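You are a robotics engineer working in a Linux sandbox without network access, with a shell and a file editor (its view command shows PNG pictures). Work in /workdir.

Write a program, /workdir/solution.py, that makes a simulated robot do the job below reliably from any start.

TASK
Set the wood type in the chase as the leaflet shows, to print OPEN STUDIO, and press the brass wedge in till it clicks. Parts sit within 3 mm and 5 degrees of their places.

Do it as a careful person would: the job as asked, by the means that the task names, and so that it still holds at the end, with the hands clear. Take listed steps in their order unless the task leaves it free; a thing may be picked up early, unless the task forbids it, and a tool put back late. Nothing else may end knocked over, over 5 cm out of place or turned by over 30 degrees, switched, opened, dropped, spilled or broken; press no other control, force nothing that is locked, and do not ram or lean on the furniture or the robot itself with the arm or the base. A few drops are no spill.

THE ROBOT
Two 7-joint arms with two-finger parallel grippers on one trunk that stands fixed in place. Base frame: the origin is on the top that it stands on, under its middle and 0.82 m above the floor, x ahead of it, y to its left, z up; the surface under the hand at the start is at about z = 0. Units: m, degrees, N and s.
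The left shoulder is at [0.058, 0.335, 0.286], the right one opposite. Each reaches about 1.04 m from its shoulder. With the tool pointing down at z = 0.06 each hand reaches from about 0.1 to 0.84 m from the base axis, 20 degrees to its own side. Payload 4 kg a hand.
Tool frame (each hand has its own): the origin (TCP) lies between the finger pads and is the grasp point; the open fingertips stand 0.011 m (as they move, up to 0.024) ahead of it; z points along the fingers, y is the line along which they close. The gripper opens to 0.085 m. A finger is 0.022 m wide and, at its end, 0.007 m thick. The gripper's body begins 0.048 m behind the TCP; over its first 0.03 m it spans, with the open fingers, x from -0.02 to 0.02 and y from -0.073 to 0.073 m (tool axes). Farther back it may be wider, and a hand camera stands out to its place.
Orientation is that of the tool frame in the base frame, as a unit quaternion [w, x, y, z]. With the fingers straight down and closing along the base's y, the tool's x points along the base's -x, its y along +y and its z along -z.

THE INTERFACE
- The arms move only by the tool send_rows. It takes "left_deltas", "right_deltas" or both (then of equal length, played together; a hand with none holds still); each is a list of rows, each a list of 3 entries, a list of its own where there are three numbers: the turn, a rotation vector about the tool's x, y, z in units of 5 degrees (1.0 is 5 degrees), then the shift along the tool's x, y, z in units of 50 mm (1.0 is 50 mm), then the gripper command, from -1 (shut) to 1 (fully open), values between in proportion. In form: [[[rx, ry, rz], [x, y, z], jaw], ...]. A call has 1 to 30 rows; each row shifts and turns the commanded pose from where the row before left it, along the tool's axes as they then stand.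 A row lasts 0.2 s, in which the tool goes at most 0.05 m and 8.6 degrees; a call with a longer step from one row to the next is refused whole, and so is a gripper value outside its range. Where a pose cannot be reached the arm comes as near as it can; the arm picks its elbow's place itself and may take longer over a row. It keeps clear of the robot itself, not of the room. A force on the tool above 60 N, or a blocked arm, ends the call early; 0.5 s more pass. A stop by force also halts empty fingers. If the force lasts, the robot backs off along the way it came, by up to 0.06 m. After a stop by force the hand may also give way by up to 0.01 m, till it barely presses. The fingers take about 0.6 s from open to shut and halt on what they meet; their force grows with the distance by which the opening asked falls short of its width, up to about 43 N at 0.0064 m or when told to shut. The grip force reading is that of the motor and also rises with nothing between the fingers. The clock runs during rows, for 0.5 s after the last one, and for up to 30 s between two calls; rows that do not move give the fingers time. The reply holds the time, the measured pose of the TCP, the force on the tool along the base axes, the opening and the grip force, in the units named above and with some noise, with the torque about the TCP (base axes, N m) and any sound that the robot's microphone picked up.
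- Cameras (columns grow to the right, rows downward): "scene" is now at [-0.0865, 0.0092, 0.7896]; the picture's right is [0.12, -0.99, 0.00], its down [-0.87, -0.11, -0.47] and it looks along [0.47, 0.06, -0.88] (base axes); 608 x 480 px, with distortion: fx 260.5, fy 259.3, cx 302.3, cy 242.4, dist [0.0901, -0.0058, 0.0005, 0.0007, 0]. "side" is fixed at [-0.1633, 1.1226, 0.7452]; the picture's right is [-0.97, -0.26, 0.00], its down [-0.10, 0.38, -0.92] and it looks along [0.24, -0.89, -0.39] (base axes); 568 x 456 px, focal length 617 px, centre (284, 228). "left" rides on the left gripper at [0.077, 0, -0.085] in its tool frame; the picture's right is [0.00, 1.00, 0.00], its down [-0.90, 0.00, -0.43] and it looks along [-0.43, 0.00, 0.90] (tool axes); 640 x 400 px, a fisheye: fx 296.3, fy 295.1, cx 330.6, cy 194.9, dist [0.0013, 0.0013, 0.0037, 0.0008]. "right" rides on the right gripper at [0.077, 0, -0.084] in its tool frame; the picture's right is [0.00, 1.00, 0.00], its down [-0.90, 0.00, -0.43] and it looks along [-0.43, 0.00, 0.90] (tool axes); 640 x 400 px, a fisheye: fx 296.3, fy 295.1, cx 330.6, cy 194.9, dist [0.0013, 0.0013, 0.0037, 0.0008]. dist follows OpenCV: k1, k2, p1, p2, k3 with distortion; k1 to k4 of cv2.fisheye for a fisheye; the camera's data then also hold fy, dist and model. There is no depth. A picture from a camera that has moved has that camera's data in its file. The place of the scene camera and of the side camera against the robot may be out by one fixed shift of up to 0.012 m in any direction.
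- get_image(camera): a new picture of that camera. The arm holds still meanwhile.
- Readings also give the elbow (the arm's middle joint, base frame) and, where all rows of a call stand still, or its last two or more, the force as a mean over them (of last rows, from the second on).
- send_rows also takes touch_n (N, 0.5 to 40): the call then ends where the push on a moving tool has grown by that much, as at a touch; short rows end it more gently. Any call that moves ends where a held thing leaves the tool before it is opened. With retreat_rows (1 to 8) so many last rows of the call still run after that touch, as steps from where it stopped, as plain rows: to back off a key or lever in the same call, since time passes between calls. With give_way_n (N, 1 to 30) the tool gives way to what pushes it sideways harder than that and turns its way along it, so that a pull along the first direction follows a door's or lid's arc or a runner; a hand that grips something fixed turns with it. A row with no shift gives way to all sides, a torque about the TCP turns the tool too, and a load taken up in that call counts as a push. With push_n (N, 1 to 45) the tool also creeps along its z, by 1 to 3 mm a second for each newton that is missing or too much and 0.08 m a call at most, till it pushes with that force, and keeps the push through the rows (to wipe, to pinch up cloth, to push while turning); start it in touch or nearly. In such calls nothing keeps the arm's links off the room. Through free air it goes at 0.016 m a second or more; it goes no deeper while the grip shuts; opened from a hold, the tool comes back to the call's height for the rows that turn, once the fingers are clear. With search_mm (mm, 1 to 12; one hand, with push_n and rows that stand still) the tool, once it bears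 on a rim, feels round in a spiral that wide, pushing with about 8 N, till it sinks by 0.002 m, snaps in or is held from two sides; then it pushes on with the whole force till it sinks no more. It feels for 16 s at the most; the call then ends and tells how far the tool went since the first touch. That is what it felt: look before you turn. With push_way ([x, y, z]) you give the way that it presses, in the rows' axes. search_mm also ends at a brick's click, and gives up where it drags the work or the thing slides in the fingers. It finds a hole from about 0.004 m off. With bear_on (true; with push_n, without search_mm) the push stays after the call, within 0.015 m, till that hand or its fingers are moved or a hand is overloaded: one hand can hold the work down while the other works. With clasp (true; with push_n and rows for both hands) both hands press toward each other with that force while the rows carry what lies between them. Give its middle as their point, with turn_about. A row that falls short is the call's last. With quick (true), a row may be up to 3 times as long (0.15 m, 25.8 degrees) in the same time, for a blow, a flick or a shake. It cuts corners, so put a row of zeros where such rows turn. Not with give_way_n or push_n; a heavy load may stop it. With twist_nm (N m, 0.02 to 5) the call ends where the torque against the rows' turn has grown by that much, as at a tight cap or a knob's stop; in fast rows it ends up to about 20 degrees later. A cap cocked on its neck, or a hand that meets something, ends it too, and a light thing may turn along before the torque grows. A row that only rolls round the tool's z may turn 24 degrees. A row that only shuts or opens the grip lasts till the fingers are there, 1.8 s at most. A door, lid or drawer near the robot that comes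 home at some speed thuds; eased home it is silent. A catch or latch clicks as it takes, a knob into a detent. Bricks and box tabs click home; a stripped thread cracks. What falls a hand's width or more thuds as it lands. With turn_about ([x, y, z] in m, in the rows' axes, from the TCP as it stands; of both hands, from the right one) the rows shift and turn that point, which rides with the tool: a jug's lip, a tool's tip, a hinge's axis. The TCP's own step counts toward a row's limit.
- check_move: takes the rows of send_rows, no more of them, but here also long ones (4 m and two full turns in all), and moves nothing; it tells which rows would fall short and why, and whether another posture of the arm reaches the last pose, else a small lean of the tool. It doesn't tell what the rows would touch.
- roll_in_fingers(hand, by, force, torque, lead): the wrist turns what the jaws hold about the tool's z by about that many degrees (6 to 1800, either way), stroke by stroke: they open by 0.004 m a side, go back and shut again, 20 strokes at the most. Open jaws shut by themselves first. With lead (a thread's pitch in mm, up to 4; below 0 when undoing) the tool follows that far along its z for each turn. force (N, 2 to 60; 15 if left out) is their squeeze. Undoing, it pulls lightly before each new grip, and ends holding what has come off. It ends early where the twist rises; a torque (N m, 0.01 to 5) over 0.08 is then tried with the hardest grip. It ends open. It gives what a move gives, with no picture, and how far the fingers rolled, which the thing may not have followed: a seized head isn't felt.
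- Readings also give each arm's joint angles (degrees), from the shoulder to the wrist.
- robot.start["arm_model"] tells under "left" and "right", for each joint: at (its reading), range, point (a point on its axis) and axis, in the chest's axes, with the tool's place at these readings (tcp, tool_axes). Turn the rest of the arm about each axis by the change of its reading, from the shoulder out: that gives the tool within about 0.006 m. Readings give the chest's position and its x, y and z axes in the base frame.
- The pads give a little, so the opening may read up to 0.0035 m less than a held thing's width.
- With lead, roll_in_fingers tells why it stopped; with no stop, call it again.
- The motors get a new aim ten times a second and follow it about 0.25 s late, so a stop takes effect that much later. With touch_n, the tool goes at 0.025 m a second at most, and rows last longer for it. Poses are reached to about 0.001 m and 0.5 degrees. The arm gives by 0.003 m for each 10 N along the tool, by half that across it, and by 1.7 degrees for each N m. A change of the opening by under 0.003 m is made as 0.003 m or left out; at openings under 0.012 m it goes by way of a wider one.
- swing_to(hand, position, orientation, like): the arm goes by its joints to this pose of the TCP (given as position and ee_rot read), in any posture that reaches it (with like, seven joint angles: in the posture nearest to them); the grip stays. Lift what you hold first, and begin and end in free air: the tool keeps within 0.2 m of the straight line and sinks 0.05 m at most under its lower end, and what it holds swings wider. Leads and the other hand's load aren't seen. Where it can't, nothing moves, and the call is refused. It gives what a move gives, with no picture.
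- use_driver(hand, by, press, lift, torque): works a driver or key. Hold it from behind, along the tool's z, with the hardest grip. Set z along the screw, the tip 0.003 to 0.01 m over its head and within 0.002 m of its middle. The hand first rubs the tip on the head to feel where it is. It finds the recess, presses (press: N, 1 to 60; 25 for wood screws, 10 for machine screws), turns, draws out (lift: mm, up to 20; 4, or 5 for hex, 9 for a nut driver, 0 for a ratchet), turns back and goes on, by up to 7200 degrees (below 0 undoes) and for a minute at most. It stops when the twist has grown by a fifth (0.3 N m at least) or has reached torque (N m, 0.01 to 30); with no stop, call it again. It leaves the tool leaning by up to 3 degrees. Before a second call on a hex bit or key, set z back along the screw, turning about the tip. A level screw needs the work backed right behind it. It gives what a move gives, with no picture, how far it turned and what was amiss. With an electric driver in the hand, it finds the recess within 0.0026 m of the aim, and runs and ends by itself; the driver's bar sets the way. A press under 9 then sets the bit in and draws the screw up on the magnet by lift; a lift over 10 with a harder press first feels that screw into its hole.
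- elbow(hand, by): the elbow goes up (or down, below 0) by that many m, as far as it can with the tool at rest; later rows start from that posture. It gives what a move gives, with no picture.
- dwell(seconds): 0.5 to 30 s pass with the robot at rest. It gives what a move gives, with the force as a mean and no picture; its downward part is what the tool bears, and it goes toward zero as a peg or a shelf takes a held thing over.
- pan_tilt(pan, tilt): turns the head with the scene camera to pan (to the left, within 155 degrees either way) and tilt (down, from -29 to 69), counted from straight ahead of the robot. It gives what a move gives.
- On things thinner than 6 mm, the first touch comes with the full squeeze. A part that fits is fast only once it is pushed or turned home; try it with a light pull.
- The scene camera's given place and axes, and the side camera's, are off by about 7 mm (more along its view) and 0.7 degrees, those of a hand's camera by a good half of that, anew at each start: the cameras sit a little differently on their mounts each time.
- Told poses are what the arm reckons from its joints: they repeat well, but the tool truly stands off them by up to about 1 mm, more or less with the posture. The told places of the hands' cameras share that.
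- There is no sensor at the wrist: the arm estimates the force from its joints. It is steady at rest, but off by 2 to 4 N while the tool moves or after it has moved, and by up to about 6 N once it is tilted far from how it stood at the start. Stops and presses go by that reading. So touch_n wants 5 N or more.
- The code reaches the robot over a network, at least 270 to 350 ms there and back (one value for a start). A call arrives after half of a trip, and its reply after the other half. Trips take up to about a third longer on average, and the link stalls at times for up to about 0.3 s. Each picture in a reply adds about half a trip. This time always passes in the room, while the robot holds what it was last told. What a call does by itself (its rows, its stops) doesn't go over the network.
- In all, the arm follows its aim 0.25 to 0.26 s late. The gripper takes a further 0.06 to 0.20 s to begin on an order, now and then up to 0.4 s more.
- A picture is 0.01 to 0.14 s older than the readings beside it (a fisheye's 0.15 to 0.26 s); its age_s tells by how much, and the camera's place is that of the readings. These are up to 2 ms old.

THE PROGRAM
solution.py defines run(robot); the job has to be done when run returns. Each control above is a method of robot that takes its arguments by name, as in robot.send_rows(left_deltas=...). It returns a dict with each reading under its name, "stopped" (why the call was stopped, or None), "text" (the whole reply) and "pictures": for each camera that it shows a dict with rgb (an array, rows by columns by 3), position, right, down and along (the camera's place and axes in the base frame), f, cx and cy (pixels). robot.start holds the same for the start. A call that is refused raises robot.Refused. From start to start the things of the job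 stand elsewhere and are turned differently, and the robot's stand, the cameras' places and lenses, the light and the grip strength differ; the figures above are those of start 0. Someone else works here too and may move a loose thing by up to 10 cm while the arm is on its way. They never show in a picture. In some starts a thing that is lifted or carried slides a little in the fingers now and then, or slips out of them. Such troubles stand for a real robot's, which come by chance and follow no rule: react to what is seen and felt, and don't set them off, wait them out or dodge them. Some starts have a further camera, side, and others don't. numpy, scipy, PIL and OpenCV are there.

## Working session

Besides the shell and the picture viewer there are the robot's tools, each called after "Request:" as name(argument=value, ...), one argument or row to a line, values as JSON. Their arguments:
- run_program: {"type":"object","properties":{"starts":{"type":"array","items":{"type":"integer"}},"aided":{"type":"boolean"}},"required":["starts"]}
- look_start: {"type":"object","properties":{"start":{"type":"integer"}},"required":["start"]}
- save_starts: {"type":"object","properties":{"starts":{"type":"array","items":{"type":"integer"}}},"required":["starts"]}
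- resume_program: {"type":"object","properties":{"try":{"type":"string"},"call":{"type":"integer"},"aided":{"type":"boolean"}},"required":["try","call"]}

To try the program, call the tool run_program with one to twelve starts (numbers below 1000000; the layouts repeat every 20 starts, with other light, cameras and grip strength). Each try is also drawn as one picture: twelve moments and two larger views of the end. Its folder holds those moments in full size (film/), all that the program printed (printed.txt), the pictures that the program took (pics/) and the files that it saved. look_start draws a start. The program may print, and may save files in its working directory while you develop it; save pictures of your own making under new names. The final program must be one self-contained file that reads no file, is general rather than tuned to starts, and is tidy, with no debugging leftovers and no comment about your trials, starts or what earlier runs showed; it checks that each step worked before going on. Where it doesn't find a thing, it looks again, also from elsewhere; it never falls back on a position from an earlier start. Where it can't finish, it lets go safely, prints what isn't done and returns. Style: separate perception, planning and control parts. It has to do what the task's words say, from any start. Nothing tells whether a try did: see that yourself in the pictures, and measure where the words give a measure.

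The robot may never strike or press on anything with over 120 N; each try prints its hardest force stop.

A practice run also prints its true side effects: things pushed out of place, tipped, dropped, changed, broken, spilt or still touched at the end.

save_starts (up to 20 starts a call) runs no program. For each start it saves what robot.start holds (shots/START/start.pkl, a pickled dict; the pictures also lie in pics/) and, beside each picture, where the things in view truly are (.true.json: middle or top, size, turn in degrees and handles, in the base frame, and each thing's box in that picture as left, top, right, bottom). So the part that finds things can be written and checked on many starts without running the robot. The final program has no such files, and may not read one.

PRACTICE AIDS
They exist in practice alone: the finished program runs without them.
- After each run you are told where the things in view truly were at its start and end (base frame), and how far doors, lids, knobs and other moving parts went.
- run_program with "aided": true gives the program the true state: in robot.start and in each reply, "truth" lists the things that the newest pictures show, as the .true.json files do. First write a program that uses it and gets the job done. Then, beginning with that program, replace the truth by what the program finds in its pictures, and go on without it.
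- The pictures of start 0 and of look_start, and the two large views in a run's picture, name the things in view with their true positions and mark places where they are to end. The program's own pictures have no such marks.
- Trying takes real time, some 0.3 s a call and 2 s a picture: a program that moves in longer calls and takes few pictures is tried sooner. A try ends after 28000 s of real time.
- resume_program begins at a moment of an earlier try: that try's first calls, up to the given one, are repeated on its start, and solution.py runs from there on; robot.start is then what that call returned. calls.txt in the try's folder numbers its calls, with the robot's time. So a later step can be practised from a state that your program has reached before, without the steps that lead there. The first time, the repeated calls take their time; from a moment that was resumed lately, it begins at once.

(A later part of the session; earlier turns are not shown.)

```bash
cd /workdir/runs; sed -n 120,260p 018_start112/debug.txt | cut -c1-150 | grep -v '^check'
```

```text
hit D [342.5 22.6 30.4] yaw 92.46 tilt 0.0 s0.85 ncc0.60 r1.24
hit T [342.0 32.8 30.3] yaw 92.24 tilt 0.0 s0.34 ncc0.56 r0.00
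hit U [342.5 22.7 30.4] yaw -87.62 tilt 0.0 s0.81 ncc0.52 r1.13
inspect O [68.1 38.9 0.3] yaw -0.16 tilt 0.1
## O is set
move 139.3 r [332.7, -212.7, 165.5] e[0.5, 0.2, 0.8] F[0.1, 0.4, 0.6] w85.2    J[-27, 14, -62, 131, 28, 38, 37] E[0.14, -0.38, 0.7]
move 141.1 r [332.8, -212.0, 165.5] e[0.6, 0.9, 0.8] F[0.6, 1.0, -0.7] w85.2 elbow -0.019   J[-35, 22, -77, 130, 40, 44, 22] E[0.18, -0.43, 0.68]
move 142.9 r [316.5, -381.5, 208.6] e[0.4, -0.0, 1.2] F[-0.3, -0.6, 0.5] w85.2    J[-86, 35, -104, 127, 40, 64, 52] E[0.06, -0.57, 0.63]
move 145.1 r [316.7, -381.0, 208.8] e[0.6, 0.5, 1.4] F[-1.2, -0.7, -0.3] w85.2 elbow 0.059   J[-95, 17, -96, 127, 21, 52, 78] E[0.04, -0.44, 0.69]
move 147.2 r [299.7, -550.0, 251.7] e[-0.3, -0.0, 1.7] F[-0.2, -0.2, -0.8] w85.2    J[-104, 30, -88, 109, 32, 72, 95] E[0.0, -0.52, 0.66]
move 150.3 l [352.6, 442.9, 104.4] e[-0.1, -0.8, -0.6] F[-0.9, 1.1, 0.2] w64.4    J[-72, 56, -86, 126, 63, 69, 40] E[0.16, 0.66, 0.52]
## another try: P is not where it was
move 152.2 l [352.2, 443.1, 127.2] e[-0.4, -0.2, 0.2] F[0.9, 0.1, -0.8] w64.4    J[-73, 54, -90, 124, 60, 71, 43] E[0.15, 0.66, 0.54]
move 154.2 l [352.8, 428.3, 220.0] e[0.2, 0.4, -0.0] F[-0.3, 0.9, -1.8] w85.2    J[-77, 48, -102, 116, 47, 81, 50] E[0.12, 0.63, 0.57]
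hit U [357.1 377.5 26.0] yaw -86.73 tilt 0.0 s0.70 ncc0.00 r1.11
hit R [281.0 437.9 25.9] yaw -86.65 tilt 0.0 s1.00 ncc0.00 r1.51
hit N [285.1 372.8 25.9] yaw -86.69 tilt 0.0 s0.98 ncc0.00 r1.52
hit S [208.9 433.5 25.9] yaw -87.03 tilt 0.0 s1.00 ncc0.00 r1.55
hit L [361.3 312.6 26.0] yaw -87.16 tilt 0.0 s1.00 ncc0.00 r1.47
hit D [213.0 368.3 26.0] yaw -86.93 tilt 0.0 s1.00 ncc0.00 r1.55
hit L [361.3 312.6 26.0] yaw -87.75 tilt 0.0 s1.00 ncc0.83 r1.39
hit N [285.2 372.7 26.0] yaw 92.57 tilt 0.0 s0.98 ncc0.83 r1.43
hit P [332.4 420.0 26.0] yaw -84.44 tilt 0.0 s1.00 ncc0.78 r1.38
hit R [281.1 437.9 26.0] yaw -87.03 tilt 0.0 s1.00 ncc0.76 r1.43
hit P [281.2 437.8 26.0] yaw -87.62 tilt 0.0 s0.76 ncc0.63 r1.14
hit L [320.3 415.4 26.1] yaw 0.70 tilt 0.0 s0.43 ncc0.59 r0.00
hit U [357.2 377.5 26.0] yaw -87.78 tilt 0.0 s0.64 ncc0.59 r1.00
hit L [298.9 371.1 26.0] yaw 7.85 tilt 0.0 s0.38 ncc0.56 r0.00
hit L [345.5 417.0 26.0] yaw 1.92 tilt 0.0 s0.35 ncc0.52 r0.00
hit I [281.6 427.7 26.0] yaw 92.77 tilt 0.0 s0.90 ncc0.52 r0.00
hit D [317.8 422.2 26.0] yaw 19.35 tilt 0.0 s0.31 ncc0.51 r0.00
hit L [293.4 373.2 26.0] yaw 98.24 tilt 0.0 s0.47 ncc0.51 r0.00
hit U [277.3 372.4 25.9] yaw -88.26 tilt 0.0 s0.65 ncc0.51 r0.00
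hit E [271.6 442.7 26.0] yaw -9.55 tilt 0.0 s0.32 ncc0.51 r0.00
plan left 0.397486508303469 [0. 0.] [-0.  0.] 0 [309. -55.  26.]
## moving P to a better place
move 158.8 l [352.7, 428.4, 219.6] e[0.0, 0.3, -0.4] F[0.0, 0.8, 0.3] w85.2 elbow -0.049   J[-74, 55, -108, 116, 51, 89, 43] E[0.14, 0.66, 0.53]
move 160.6 l [332.8, 411.6, 105.2] e[-0.3, -0.4, 0.2] F[1.1, 0.3, 1.1] w64.4    J[-69, 62, -94, 130, 65, 75, 25] E[0.18, 0.68, 0.49]
hit U [356.8 377.9 25.9] yaw -86.58 tilt 0.0 s1.00 ncc0.00 r1.55
hit P [332.0 420.4 26.2] yaw -85.28 tilt 0.0 s0.81 ncc0.00 r1.44
hit P [332.0 420.3 26.3] yaw -85.68 tilt 0.0 s0.79 ncc0.79 r1.36
hit D [319.2 423.3 26.0] yaw 2.44 tilt 0.0 s0.49 ncc0.56 r0.00
hit I [332.7 409.5 26.1] yaw 91.46 tilt 0.0 s0.48 ncc0.56 r0.00
hit D [319.2 423.1 26.0] yaw -177.84 tilt 0.0 s0.40 ncc0.55 r0.00
hit U [319.2 423.2 26.0] yaw 2.26 tilt 0.0 s0.45 ncc0.55 r0.00
hit O [319.2 423.2 26.0] yaw 2.19 tilt 0.0 s0.47 ncc0.54 r0.00
move 163.0 l [332.8, 412.6, 78.7] e[0.2, 0.2, -0.2] F[0.9, 0.3, 1.4] w54.4    J[-67, 64, -90, 133, 70, 72, 23] E[0.19, 0.68, 0.48]
move 165.0 l [332.7, 412.3, 53.0] e[0.1, -0.1, 0.1] F[-0.5, -0.4, 1.8] w54.4 {'touch_n': 7}   J[-66, 66, -86, 134, 76, 70, 20] E[0.21, 0.68, 0.46]
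move 166.9 l [332.9, 412.5, 52.8] e[0.3, 0.1, -0.1] F[0.7, 1.2, 1.3] w40.0    J[-66, 67, -86, 134, 75, 71, 21] E[0.21, 0.68, 0.46]
move 168.6 l [332.3, 412.7, 104.8] e[-0.3, 0.3, -0.2] F[0.7, 0.6, -1.3] w40.0    J[-69, 61, -94, 131, 65, 74, 26] E[0.18, 0.68, 0.49]
move 170.4 l [324.5, 243.0, 105.5] e[0.3, 0.5, 0.5] F[0.1, 1.9, 0.2] w40.0    J[-35, 54, -88, 132, 62, 65, -4] E[0.33, 0.53, 0.54]
move 172.2 l [324.5, 242.8, 105.3] e[0.3, 0.3, 0.3] F[-0.6, -0.4, 0.6] w40.0 elbow -0.070   J[-34, 64, -97, 132, 66, 78, -12] E[0.37, 0.55, 0.47]
move 175.0 l [309.6, -63.4, 105.7] e[0.6, -0.1, 0.7] F[0.6, 0.4, 0.3] w40.0    J[18, 66, -82, 98, 66, 80, -25] E[0.42, 0.22, 0.47]
held P [0.7, -0.0, -0.0, 0.0, 0.1, 0.0] s0.28 #0
move 177.6 l [309.9, -63.1, 79.5] e[0.9, 0.2, 0.8] F[0.2, -0.1, 1.0] w40.0    J[18, 67, -80, 99, 69, 77, -26] E[0.43, 0.22, 0.45]
move 179.7 l [309.2, -62.7, 53.0] e[0.2, 0.6, 0.8] F[0.5, 0.7, 0.9] w40.0 {'touch_n': 7}   J[18, 70, -78, 100, 72, 75, -28] E[0.44, 0.22, 0.44]
move 180.9 l [309.2, -62.9, 53.2] e[0.2, 0.4, 1.0] F[0.3, 0.7, 1.3] w53.6    J[18, 70, -78, 100, 72, 75, -28] E[0.44, 0.22, 0.44]
move 182.3 l [309.6, -63.0, 75.3] e[0.6, 0.3, 1.1] F[0.0, 0.0, -1.8] w53.6    J[18, 68, -79, 99, 69, 76, -26] E[0.43, 0.22, 0.45]
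move 184.2 l [308.9, -54.5, 105.9] e[0.2, 0.2, 0.9] F[-0.3, -0.3, 0.0] w63.6    J[16, 65, -82, 100, 66, 79, -25] E[0.43, 0.23, 0.47]
hit P [308.5 -56.1 26.3] yaw -87.96 tilt 0.0 s0.41 ncc0.00 r0.00
hit L [300.5 -56.4 26.1] yaw -89.21 tilt 0.0 s0.46 ncc0.56 r0.00
hit P [308.7 -56.1 26.2] yaw -88.74 tilt 0.0 s0.41 ncc0.55 r0.00
hit L [307.9 -48.0 25.9] yaw 91.70 tilt 0.0 s0.48 ncc0.51 r0.00
## another try: P is not where it was
move 186.2 l [309.3, -54.6, 127.5] e[0.5, 0.0, 0.5] F[0.9, -0.2, -1.3] w63.6    J[16, 63, -84, 98, 64, 81, -24] E[0.42, 0.24, 0.48]
move 188.2 l [309.1, -69.2, 220.5] e[0.2, 0.3, 0.5] F[0.1, 0.3, -1.3] w85.2    J[18, 58, -90, 87, 57, 91, -16] E[0.4, 0.23, 0.52]
chase [297.9 89.8 26.1] yaw -86.43 tilt 0.0 s0.88
hit O [341.0 24.4 30.3] yaw -86.30 tilt 0.0 s0.82 ncc0.00 r1.27
hit L [239.8 -106.4 25.9] yaw -177.95 tilt 0.0 s0.94 ncc0.71 r1.11
hit L [364.5 -72.3 26.0] yaw -177.86 tilt 0.0 s0.55 ncc0.69 r0.00
hit L [260.3 3.4 30.1] yaw -88.13 tilt 0.0 s0.42 ncc0.68 r0.00
hit L [370.9 -96.6 26.0] yaw -88.13 tilt 0.0 s0.66 ncc0.63 r0.00
hit P [308.5 -55.3 26.0] yaw -87.53 tilt 0.0 s0.79 ncc0.63 r1.13
hit L [391.0 -90.3 26.0] yaw 2.12 tilt 0.0 s0.94 ncc0.62 r0.00
hit L [307.9 -47.6 26.1] yaw 92.37 tilt 0.0 s0.69 ncc0.55 r0.98
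hit U [341.2 24.6 30.1] yaw 92.42 tilt 0.0 s0.73 ncc0.52 r1.13
hit L [354.2 20.4 30.1] yaw 1.36 tilt 0.0 s0.69 ncc0.51 r0.00
hit O [341.1 24.5 30.1] yaw 92.42 tilt 0.0 s0.79 ncc0.51 r1.18
hit D [341.0 24.7 30.1] yaw -87.77 tilt 0.0 s0.73 ncc0.50 r1.14
hit spacer [378.5 -80.7 25.8] yaw -86.42 tilt 0.0 s0.87 ncc0.00 r0.95
hit spacer [378.5 -80.5 25.7] yaw 93.20 tilt 0.0 s0.84 ncc0.92 r0.84
hit spacer [380.4 -79.4 26.1] yaw 0.86 tilt 0.0 s0.43 ncc0.88 r0.00
hit strip [308.9 -172.9 25.8] yaw -86.47 tilt 0.0 s0.93 ncc0.00 r1.01
hit strip [305.4 -116.7 25.9] yaw 93.52 tilt 0.0 s0.64 ncc0.72 r0.64
hit strip [307.2 -146.6 25.9] yaw 93.53 tilt 0.0 s0.78 ncc0.69 r0.78
hit strip [308.3 -164.6 25.9] yaw 93.53 tilt 0.0 s0.89 ncc0.68 r0.89
hit wedge [242.8 -174.4 25.7] yaw -87.78 tilt 0.0 s0.47 ncc0.00 r0.55
move 193.0 l [309.1, -55.6, 104.9] e[0.6, -0.3, -0.1] F[0.2, 0.9, 0.7] w64.4    J[17, 66, -82, 99, 67, 79, -24] E[0.43, 0.23, 0.47]
hit P [308.5 -55.5 26.1] yaw -86.68 tilt 0.0 s0.47 ncc0.00 r0.00
hit L [300.6 -56.0 26.0] yaw -87.77 tilt 0.0 s0.45 ncc0.56 r0.00
hit P [308.5 -55.6 26.1] yaw -87.02 tilt 0.0 s0.48 ncc0.54 r0.00
hit L [307.7 -48.1 25.9] yaw 90.65 tilt 0.0 s0.40 ncc0.53 r0.00
## another try: P is not where it was
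move 194.9 l [309.0, -55.4, 127.6] e[0.2, 0.0, 0.6] F[-0.3, 0.7, -1.2] w64.4    J[16, 63, -84, 98, 64, 81, -23] E[0.42, 0.24, 0.48]
move 196.9 l [309.0, -70.9, 220.7] e[-0.1, -0.3, 0.7] F[1.6, -0.3, 0.5] w85.2    J[18, 57, -90, 87, 57, 91, -16] E[0.4, 0.23, 0.52]
chase [298.0 90.0 25.8] yaw -86.43 tilt 0.0 s0.86
hit O [341.3 24.5 30.1] yaw -86.42 tilt 0.0 s0.85 ncc0.00 r1.23
hit L [240.0 -106.3 25.9] yaw -177.68 tilt 0.0 s0.94 ncc0.71 r1.12
hit L [364.8 -72.0 26.0] yaw -178.58 tilt 0.0 s0.56 ncc0.69 r0.00
hit P [308.6 -55.1 26.0] yaw -87.62 tilt 0.0 s0.78 ncc0.69 r1.17
hit L [260.4 4.0 29.8] yaw -88.55 tilt 0.0 s0.42 ncc0.68 r0.00
hit L [371.0 -96.4 26.0] yaw -88.22 tilt 0.0 s0.61 ncc0.64 r0.00
hit L [390.8 -90.5 26.1] yaw 1.55 tilt 0.0 s0.91 ncc0.63 r0.00
hit L [307.1 -47.0 26.0] yaw 98.78 tilt 0.0 s0.62 ncc0.51 r0.92
hit spacer [378.6 -80.3 25.5] yaw -86.44 tilt 0.0 s0.87 ncc0.00 r0.95
hit spacer [378.6 -80.4 25.7] yaw 93.06 tilt 0.0 s0.80 ncc0.92 r0.80
hit spacer [380.5 -78.9 26.1] yaw 1.61 tilt 0.0 s0.49 ncc0.88 r0.00
hit strip [309.1 -172.7 25.6] yaw -86.51 tilt 0.0 s0.93 ncc0.00 r1.01
hit strip [305.8 -117.8 25.8] yaw 93.47 tilt 0.0 s0.65 ncc0.72 r0.65
hit strip [307.7 -149.2 25.8] yaw 93.49 tilt 0.0 s0.85 ncc0.70 r0.85
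hit strip [308.5 -163.7 25.8] yaw 93.48 tilt 0.0 s0.90 ncc0.69 r0.90
hit wedge [242.7 -174.2 25.7] yaw -86.39 tilt 0.0 s0.55 ncc0.00 r0.63
hit wedge [241.5 -122.1 26.0] yaw 93.53 tilt 0.0 s0.32 ncc0.68 r0.00
move 201.4 l [308.8, -55.0, 105.0] e[0.2, 0.1, -0.0] F[1.7, 0.0, 0.3] w64.4    J[17, 65, -82, 99, 66, 80, -24] E[0.43, 0.23, 0.47]
hit P [308.5 -55.5 26.1] yaw -86.97 tilt 0.0 s0.47 ncc0.00 r0.00
hit L [300.7 -56.1 26.1] yaw -87.73 tilt 0.0 s0.41 ncc0.56 r0.00
hit P [308.6 -55.7 26.2] yaw -87.26 tilt 0.0 s0.45 ncc0.55 r0.00
## another try: P is not where it was
move 203.4 l [308.3, -55.3, 127.2] e[-0.4, -0.3, 0.2] F[1.3, 1.6, -1.0] w64.4    J[16, 63, -84, 98, 64, 81, -23] E[0.42, 0.24, 0.48]
move 205.4 l [308.1, -70.5, 220.3] e[-0.7, -0.5, 0.3] F[0.5, 0.6, -1.0] w85.2    J[18, 57, -90, 88, 58, 91, -16] E[0.4, 0.23, 0.52]
chase [297.9 89.7 25.9] yaw -86.40 tilt 0.0 s0.86
hit O [341.1 24.1 30.2] yaw -86.10 tilt 0.0 s0.77 ncc0.00 r1.22
hit L [240.0 -106.5 25.9] yaw -178.10 tilt 0.0 s0.94 ncc0.72 r1.11
hit L [364.5 -72.3 26.0] yaw -178.07 tilt 0.0 s0.55 ncc0.69 r0.00
hit L [260.1 3.4 29.9] yaw -88.19 tilt 0.0 s0.39 ncc0.68 r0.00
hit P [308.7 -55.5 26.0] yaw -87.46 tilt 0.0 s0.78 ncc0.67 r1.17
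hit L [371.2 -97.1 26.0] yaw -82.06 tilt 0.0 s0.49 ncc0.64 r0.00
hit L [390.9 -90.4 26.0] yaw 1.70 tilt 0.0 s0.94 ncc0.63 r0.00
hit L [307.9 -48.0 26.1] yaw 91.73 tilt 0.0 s0.51 ncc0.53 r0.00
hit L [350.1 -20.8 26.0] yaw 99.20 tilt 0.0 s0.32 ncc0.52 r0.00
hit L [254.0 31.4 30.0] yaw -178.74 tilt 0.0 s0.35 ncc0.52 r0.00
hit T [339.8 34.1 30.0] yaw -80.97 tilt 0.0 s0.33 ncc0.51 r0.00
```

```bash
cd /workdir; cat dev/mont.py; python3 dev/mont.py 2 1.0 0,0,640,400 018_start112:184.2 018_start112:193.0 018_start112:160.6 018_start112:188.2; cat dev/p2_vision.py
```

```text
from t_common import *
# mont.py cols scale crop(l,t,r,b) run:time...
cols=int(sys.argv[1]); sc=float(sys.argv[2]); l,t,r,b=map(int,sys.argv[3].split(',')); ims=[]
for a in sys.argv[4:]:
    run,tt=a.split(':'); f=pic_at(run,float(tt))
    im=cv2.imread(f)[t:b,l:r]; im=cv2.resize((255*(im/255)**.75).astype('uint8'),None,fx=sc,fy=sc,interpolation=cv2.INTER_CUBIC)
    cv2.putText(im,a+' '+f.split('/')[-1][:5],(4,16),0,.5,(255,255,255),1); ims.append(im)
while len(ims)%cols: ims.append(ims[0]*0)
cv2.imwrite('/workdir/pics/v.png',np.vstack([np.hstack(ims[i:i+cols]) for i in range(0,len(ims),cols)]))
# ======================================================================================
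# Perception: pictures, edge matching and template search
# ======================================================================================

@dataclass(eq=False)
class Body:
    """A shape at a pose; a fallen one doesn't stand upright on the board or on the chase's bed."""
    shape: Shape
    pose: np.ndarray
    fallen: bool = False

    @property
    def middle(self):
        return transform(self.pose, self.shape.middle)

    def corners(self, margin=0.0):
        return transform(self.pose, CORNERS * (self.shape.extent + 2 * margin) + self.shape.middle)

    def outline(self, margin=0.0):
        return hull(self.corners(margin))


def cast(origin, rays, bodies):
    """The depth and the material that each ray meets first."""
    depth, material = np.full(len(rays), np.inf), np.full(len(rays), BOARD)
    for body in bodies:
        toward = body.middle - origin
        near = np.flatnonzero(toward @ toward - (rays @ toward) ** 2 < body.shape.radius ** 2)
        if len(near) == 0:
            continue
        start, local = transform(inverse(body.pose), origin), rays[near] @ body.pose[:3, :3]
        for solid in body.shape.solids:
            entry = solid.depth(start, local)
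            first = entry < depth[near]
            depth[near[first]], material[near[first]] = entry[first], solid.material
    return depth, material


def contrast_weights(inner, outer):
    """Weights of the log colours that tell one material from another, hue before brightness."""
    change = LOG_COLOUR[outer] - LOG_COLOUR[inner]
    weights = change - 0.7 * change.mean(axis=-1, keepdims=True)
    for material, hue in HUES.items():
        weights = np.where((np.equal(inner, material) | np.equal(outer, material))[..., None], hue, weights)
    scale = (weights * change).sum(axis=-1, keepdims=True)
    return weights * scale / np.maximum(scale ** 2, 1e-4)


class View:
    """One picture with its camera model and whatever of the robot hides a part of it."""

    def __init__(self, picture, mount=None, tool=None, opening=None):
        self.lens = picture
        self.rgb = np.asarray(picture["rgb"], np.float32)
        axes = np.stack([picture["right"], picture["down"], picture["along"]], axis=1)
        self.told = pose(picture["position"], Rotation.from_matrix(axes).as_matrix())
        self.pose = self.told if mount is None else self.told @ mount
        self.tool = tool
        self.screens = [] if tool is None else [Body(gripper_shape(opening), tool)]

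    @property
    def eye(self):
        return self.pose[:3, 3]

    def project(self, points, camera=None):
        camera, lens = self.pose if camera is None else camera, self.lens
        x, y, z = np.moveaxis((points - camera[:3, 3]) @ camera[:3, :3], -1, 0)
        if lens.get("model") == "fisheye":
            radius = np.hypot(x, y) + 1e-12
            angle = np.arctan2(radius, z)
            scale = angle * np.polyval([*lens["dist"][::-1], 1], angle ** 2) / radius
            x, y = x * scale, y * scale
        else:
            k1, k2, p1, p2, k3 = lens.get("dist", np.zeros(5))
            x, y = x / np.maximum(z, 1e-3), y / np.maximum(z, 1e-3)
            r2 = np.minimum(x * x + y * y, 4)
            scale = np.polyval([k3, k2, k1, 1], r2)
            x, y = (x * scale + 2 * p1 * x * y + p2 * (r2 + 2 * x * x),
                    y * scale + 2 * p2 * x * y + p1 * (r2 + 2 * y * y))
        return np.stack([lens["cx"] + lens["f"] * x, lens["cy"] + lens.get("fy", lens["f"]) * y], -1)

    def covers(self, pixels, margin=4):
        rows, columns = self.rgb.shape[:2]
        inside = ((pixels >= margin) & (pixels < [columns - margin, rows - margin])).all(axis=-1)
        if self.lens.get("model") == "fisheye":
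            off_axis = np.linalg.norm(pixels - [self.lens["cx"], self.lens["cy"]], axis=-1)
            inside &= off_axis < 1.05 * self.lens["f"]
        return inside

    def colours(self, pixels):
        """The colours at an array of rows by columns of picture positions."""
        pixels = pixels.astype(np.float32)
        return cv2.remap(self.rgb, pixels[..., 0], pixels[..., 1], cv2.INTER_LINEAR,
                         borderMode=cv2.BORDER_REPLICATE)

    def sees(self, points):
        """Which points lie in the picture, clear of the fingers."""
        rays = unit(points - self.eye)
        return self.covers(self.project(points)) & np.isinf(cast(self.eye, rays, self.screens)[0])

    def shows(self, body):
        return self.sees(transform(body.pose, body.shape.points)).mean() > 0.6


@dataclass
class Edges:
    """Edge points of a body (in its frame) and where a picture shows them, across the edge."""
    view: View
    points: np.ndarray
    pixels: np.ndarray
    normals: np.ndarray
    expected: int

    def misfit(self, body_pose, camera=None):
        shown = self.view.project(transform(body_pose, self.points), camera)
        return ((shown - self.pixels) * self.normals).sum(axis=1)


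def match_edges(view, body, others, reach):
    """Find, within reach pixels, the body's edges at which two materials should meet."""
    local = body.shape.points
    points, tangents = transform(body.pose, local), body.shape.tangents @ body.pose[:3, :3].T
    rays, distance = unit(points - view.eye), np.linalg.norm(points - view.eye, axis=1)
    across = unit(np.cross(rays, tangents))
    pixels = view.project(points)
    bodies = [body, *others, *view.screens]

    def meets(chosen, offset):
        return cast(view.eye, unit(rays[chosen] + across[chosen] * offset / view.lens["f"]), bodies)

    chosen = np.flatnonzero(view.covers(pixels))
    (depth_in, inner), (depth_out, outer) = meets(chosen, -0.1), meets(chosen, 0.1)
    usable = ((inner != outer) & (np.minimum(inner, outer) > HIDDEN)
              & ~(np.isin(inner, (WOOD, BOARD)) & np.isin(outer, (WOOD, BOARD)))
              & (np.abs(np.minimum(depth_in, depth_out) - distance[chosen]) < 0.7 * MM))
    chosen, inner, outer = chosen[usable], inner[usable], outer[usable]
    clean = (meets(chosen, -1.8)[1] == inner) & (meets(chosen, 1.8)[1] == outer)
    chosen, weights = chosen[clean], contrast_weights(inner[clean], outer[clean])
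    if len(chosen) == 0:
        return Edges(view, np.zeros((0, 3)), np.zeros((0, 2)), np.zeros((0, 2)), 0)

    points, pixels = points[chosen], pixels[chosen]
    along = unit(view.project(points + tangents[chosen] * MM) - pixels)
    normals = along @ [[0, 1], [-1, 0]]
    normals *= np.sign(((view.project(points + across[chosen] * MM) - pixels) * normals).sum(axis=1))[:, None]
    steps = np.arange(-reach - 3, reach + 3.1, 0.5)
    line = pixels[:, None] + steps[:, None] * normals[:, None]
    offset, found = locate_step(sum(view.colours(line + side * along[:, None]) for side in (-1, 0, 1)) / 3 + 4,
                                steps, weights, reach)
    return Edges(view, local[chosen][found], (pixels + normals * offset[:, None])[found],
                 normals[found], len(chosen))


def locate_step(profiles, steps, weights, reach):
    """Where each colour profile changes in the way that its weights ask for, and whether it does.

    A picture's hue is softer than its brightness, so the weights only pick the edge; its place
    is then taken from the change of colour that is really there.
    """
    rows = np.arange(len(profiles))
    change, steps = profiles[:, 4:] - profiles[:, :-4], steps[2:-2]
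    response = (change / profiles.mean(axis=1, keepdims=True) * weights[:, None]).sum(axis=2)
    rough = np.argmax(np.where(np.abs(steps) <= reach, response * np.exp(-0.4 * (steps / reach) ** 2), -1), axis=1)
    jump = change[rows, rough - 2] + change[rows, rough + 2]
    sharp = (change * jump[:, None]).sum(axis=2)
    peak = np.argmax(np.where(np.abs(steps - steps[rough, None]) <= 1.5, sharp, -np.inf), axis=1)
    before, top, after = (sharp[rows, peak + side] for side in (-1, 0, 1))
    fraction = np.clip(0.25 * (before - after) / np.minimum(before - 2 * top + after, -1e-6), -0.5, 0.5)
    return steps[peak] + fraction, response[rows, rough] > 0.12


def robust_solve(misfit, values, spread, scale):
    """Gauss-Newton steps on misfit (pixels), outliers weighted down, values held to 0 +- spread."""
    for _ in range(4):
        errors = misfit(values)
        slopes = np.stack([misfit(values + step) - errors for step in np.eye(len(values)) * 1e-5], 1) / 1e-5
        weighted = slopes.T / (1 + (errors / scale) ** 2) ** 2 / (4 * scale) ** 2
        values = values - np.linalg.solve(weighted @ slopes + np.diag(spread ** -2.0),
                                          weighted @ errors + values / spread ** 2)
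    return values


def freedom(x, y, z, roll, pitch, yaw):
    """How far a pose may be off in its own axes, given in mm and degrees."""
    return np.maximum([x * MM, y * MM, z * MM, roll * DEG, pitch * DEG, yaw * DEG], 1e-6)


STANDING = freedom(8, 8, 0.4, 0, 0, 12)


def fit_body(views, body, others, spread=STANDING, reach=8):
    """Fit a body to pictures; gives the fitted body and the share of its edges that agree."""
    values = np.zeros(6)
    for window in [size for size in (16, 8, 4) if size <= reach] + [2, 2]:
        fitted = Body(body.shape, body.pose @ nudge(values))
        matches = [match_edges(view, fitted, others, window) for view in views]
        if sum(len(edges.points) for edges in matches) < 20:
            return body, 0.0

        def misfit(trial):
            return np.concatenate([edges.misfit(body.pose @ nudge(trial)) for edges in matches])

        values = robust_solve(misfit, values, spread, window / 2.5)
    tolerance = max(0.8, 0.45 * MM * views[0].lens["f"] / np.linalg.norm(body.middle - views[0].eye))
    support = (np.abs(misfit(values)) < tolerance).sum() / sum(edges.expected for edges in matches)
    return Body(body.shape, body.pose @ nudge(values)), support


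def fit_mount(views, chase, others):
    """How a hand camera sits on its mount, from pictures of the chase taken from several sides."""
    values = np.zeros(12)
    spread = np.r_[freedom(5, 5, 5, 0.6, 0.6, 0.6), freedom(15, 15, 0.3, 0.1, 0.1, 5)]
    for window in (16, 8, 4, 2, 2):
        fitted = Body(CHASE, chase.pose @ nudge(values[6:]))
        for view in views:
            view.pose = view.told @ nudge(values[:6])
        matches = [match_edges(view, fitted, others, window) for view in views]

        def misfit(trial):
            mount, place = nudge(trial[:6]), chase.pose @ nudge(trial[6:])
            return np.concatenate([edges.misfit(place, edges.view.told @ mount) for edges in matches])

        values = robust_solve(misfit, values, spread, window / 2.5)
    support = (np.abs(misfit(values)) < 1.0).sum() / max(sum(edges.expected for edges in matches), 1)
    return nudge(values[:6]), Body(CHASE, chase.pose @ nudge(values[6:])), support


def grid(width, depth, cell):
    """Points of a flat grid about the origin, rows along y and columns along x."""
    x, y = ((np.arange(count) - (count - 1) / 2) * cell for count in
            (2 * round(width / cell / 2) + 1, 2 * round(depth / cell / 2) + 1))
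    return np.stack([*np.meshgrid(x, y), np.zeros((len(y), len(x)))], axis=-1)


def key_contrast(view, shape, points):
    """How much more the picture looks like the shape's key material than its ground, at points."""
    weights = contrast_weights(shape.ground, shape.key)
    return (np.log(view.colours(view.project(points)) + 4) @ weights).astype(np.float32)


def likeness(view, body):
    """How well the picture of a block's top agrees with the letter that it should bear, up to 1."""
    cell = 0.5 * MM
    points = transform(body.pose, grid(*body.shape.size[:2], cell) + [0, 0, body.shape.height - MM])
    flat = points.reshape(-1, 3)
    material = cast(view.eye, unit(flat - view.eye), [body, *view.screens])[1].reshape(points.shape[:2])
    blur = np.linalg.norm(body.middle - view.eye) / view.lens["f"] / cell
    expected = cv2.GaussianBlur((material == INK).astype(np.float32), (0, 0), blur)
    usable = np.isin(material, (INK, WOOD)) & view.covers(view.project(points))
    usable = cv2.erode(usable.astype(np.uint8), np.ones((3, 3))) > 0
    if usable.mean() < 0.4:
        return 0.0
    return np.corrcoef(expected[usable], key_contrast(view, body.shape, points)[usable])[0, 1]


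def template(shape, cell):
    """The key material of a shape as seen from straight above; round a letter it is half dark."""
    border = {IRON: 0, INK: 6 * MM}.get(shape.key, 16 * MM)
    points = grid(shape.size[0] + border, shape.size[1] + border, cell / 3)
    above = np.array([0, 0, 10.0])
    material = cast(above, unit(points.reshape(-1, 3) - above), [Body(shape, np.eye(4))])[1]
    mask = (material == shape.key) + 0.7 * ((material == BOARD) & (shape.key == INK))
    mask = cv2.GaussianBlur(mask.reshape(points.shape[:2]).astype(np.float32), (0, 0), 2.0)
    return mask[(len(mask) // 2) % 3::3, (mask.shape[1] // 2) % 3::3]


def search(view, shapes, centre, radius, base, threshold):
    """Rough poses, best first, of upright shapes of one kind that stand at the height base."""
    kind = shapes[0]
    cell = 3 * MM if kind is CHASE else 1.5 * MM if kind.key == INK else 2 * MM
    height = base + (kind.height / 2 if kind.key in (BROWN, BRASS) else kind.height - MM)
    side = 2 * (radius + kind.radius + 10 * MM)
    points = grid(side, side, cell) + [centre[0], centre[1], height]
    picture = key_contrast(view, kind, points)
    clear = view.sees(points.reshape(-1, 3)).reshape(picture.shape)
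    if not clear.any():
        return []
    picture[~clear] = np.median(picture[clear])
    middle = len(picture) // 2
    templates = [template(shape, cell) for shape in shapes]
    hits = []
    for yaw in np.arange(0, 360, 10 if kind.radius < 40 * MM else 4):
        spin = cv2.getRotationMatrix2D((middle, middle), float(yaw), 1)
        turned = cv2.warpAffine(picture, spin, picture.shape, borderMode=cv2.BORDER_REPLICATE)
        for shape, pattern in zip(shapes, templates):
            if shape.symmetric and yaw >= 180:
                continue
            score = cv2.matchTemplate(turned, pattern, cv2.TM_CCOEFF_NORMED)
            peaks = (score > threshold) & (score == cv2.dilate(score, np.ones((9, 9))))
            for row, column in zip(*np.nonzero(peaks)):
                window = turned[row:row + pattern.shape[0], column:column + pattern.shape[1]]
                x, y = (np.array([column, row]) - (np.array(score.shape[::-1]) - 1) / 2) * cell
                if np.hypot(x, y) < radius and window.std() > 0.3 * pattern.std():
                    place = shift(centre[0], centre[1], base) @ turn(z=yaw * DEG) @ shift(x, y)
                    hits.append((score[row, column], Body(shape, place)))
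    return sorted(hits, key=lambda hit: -hit[0])
```

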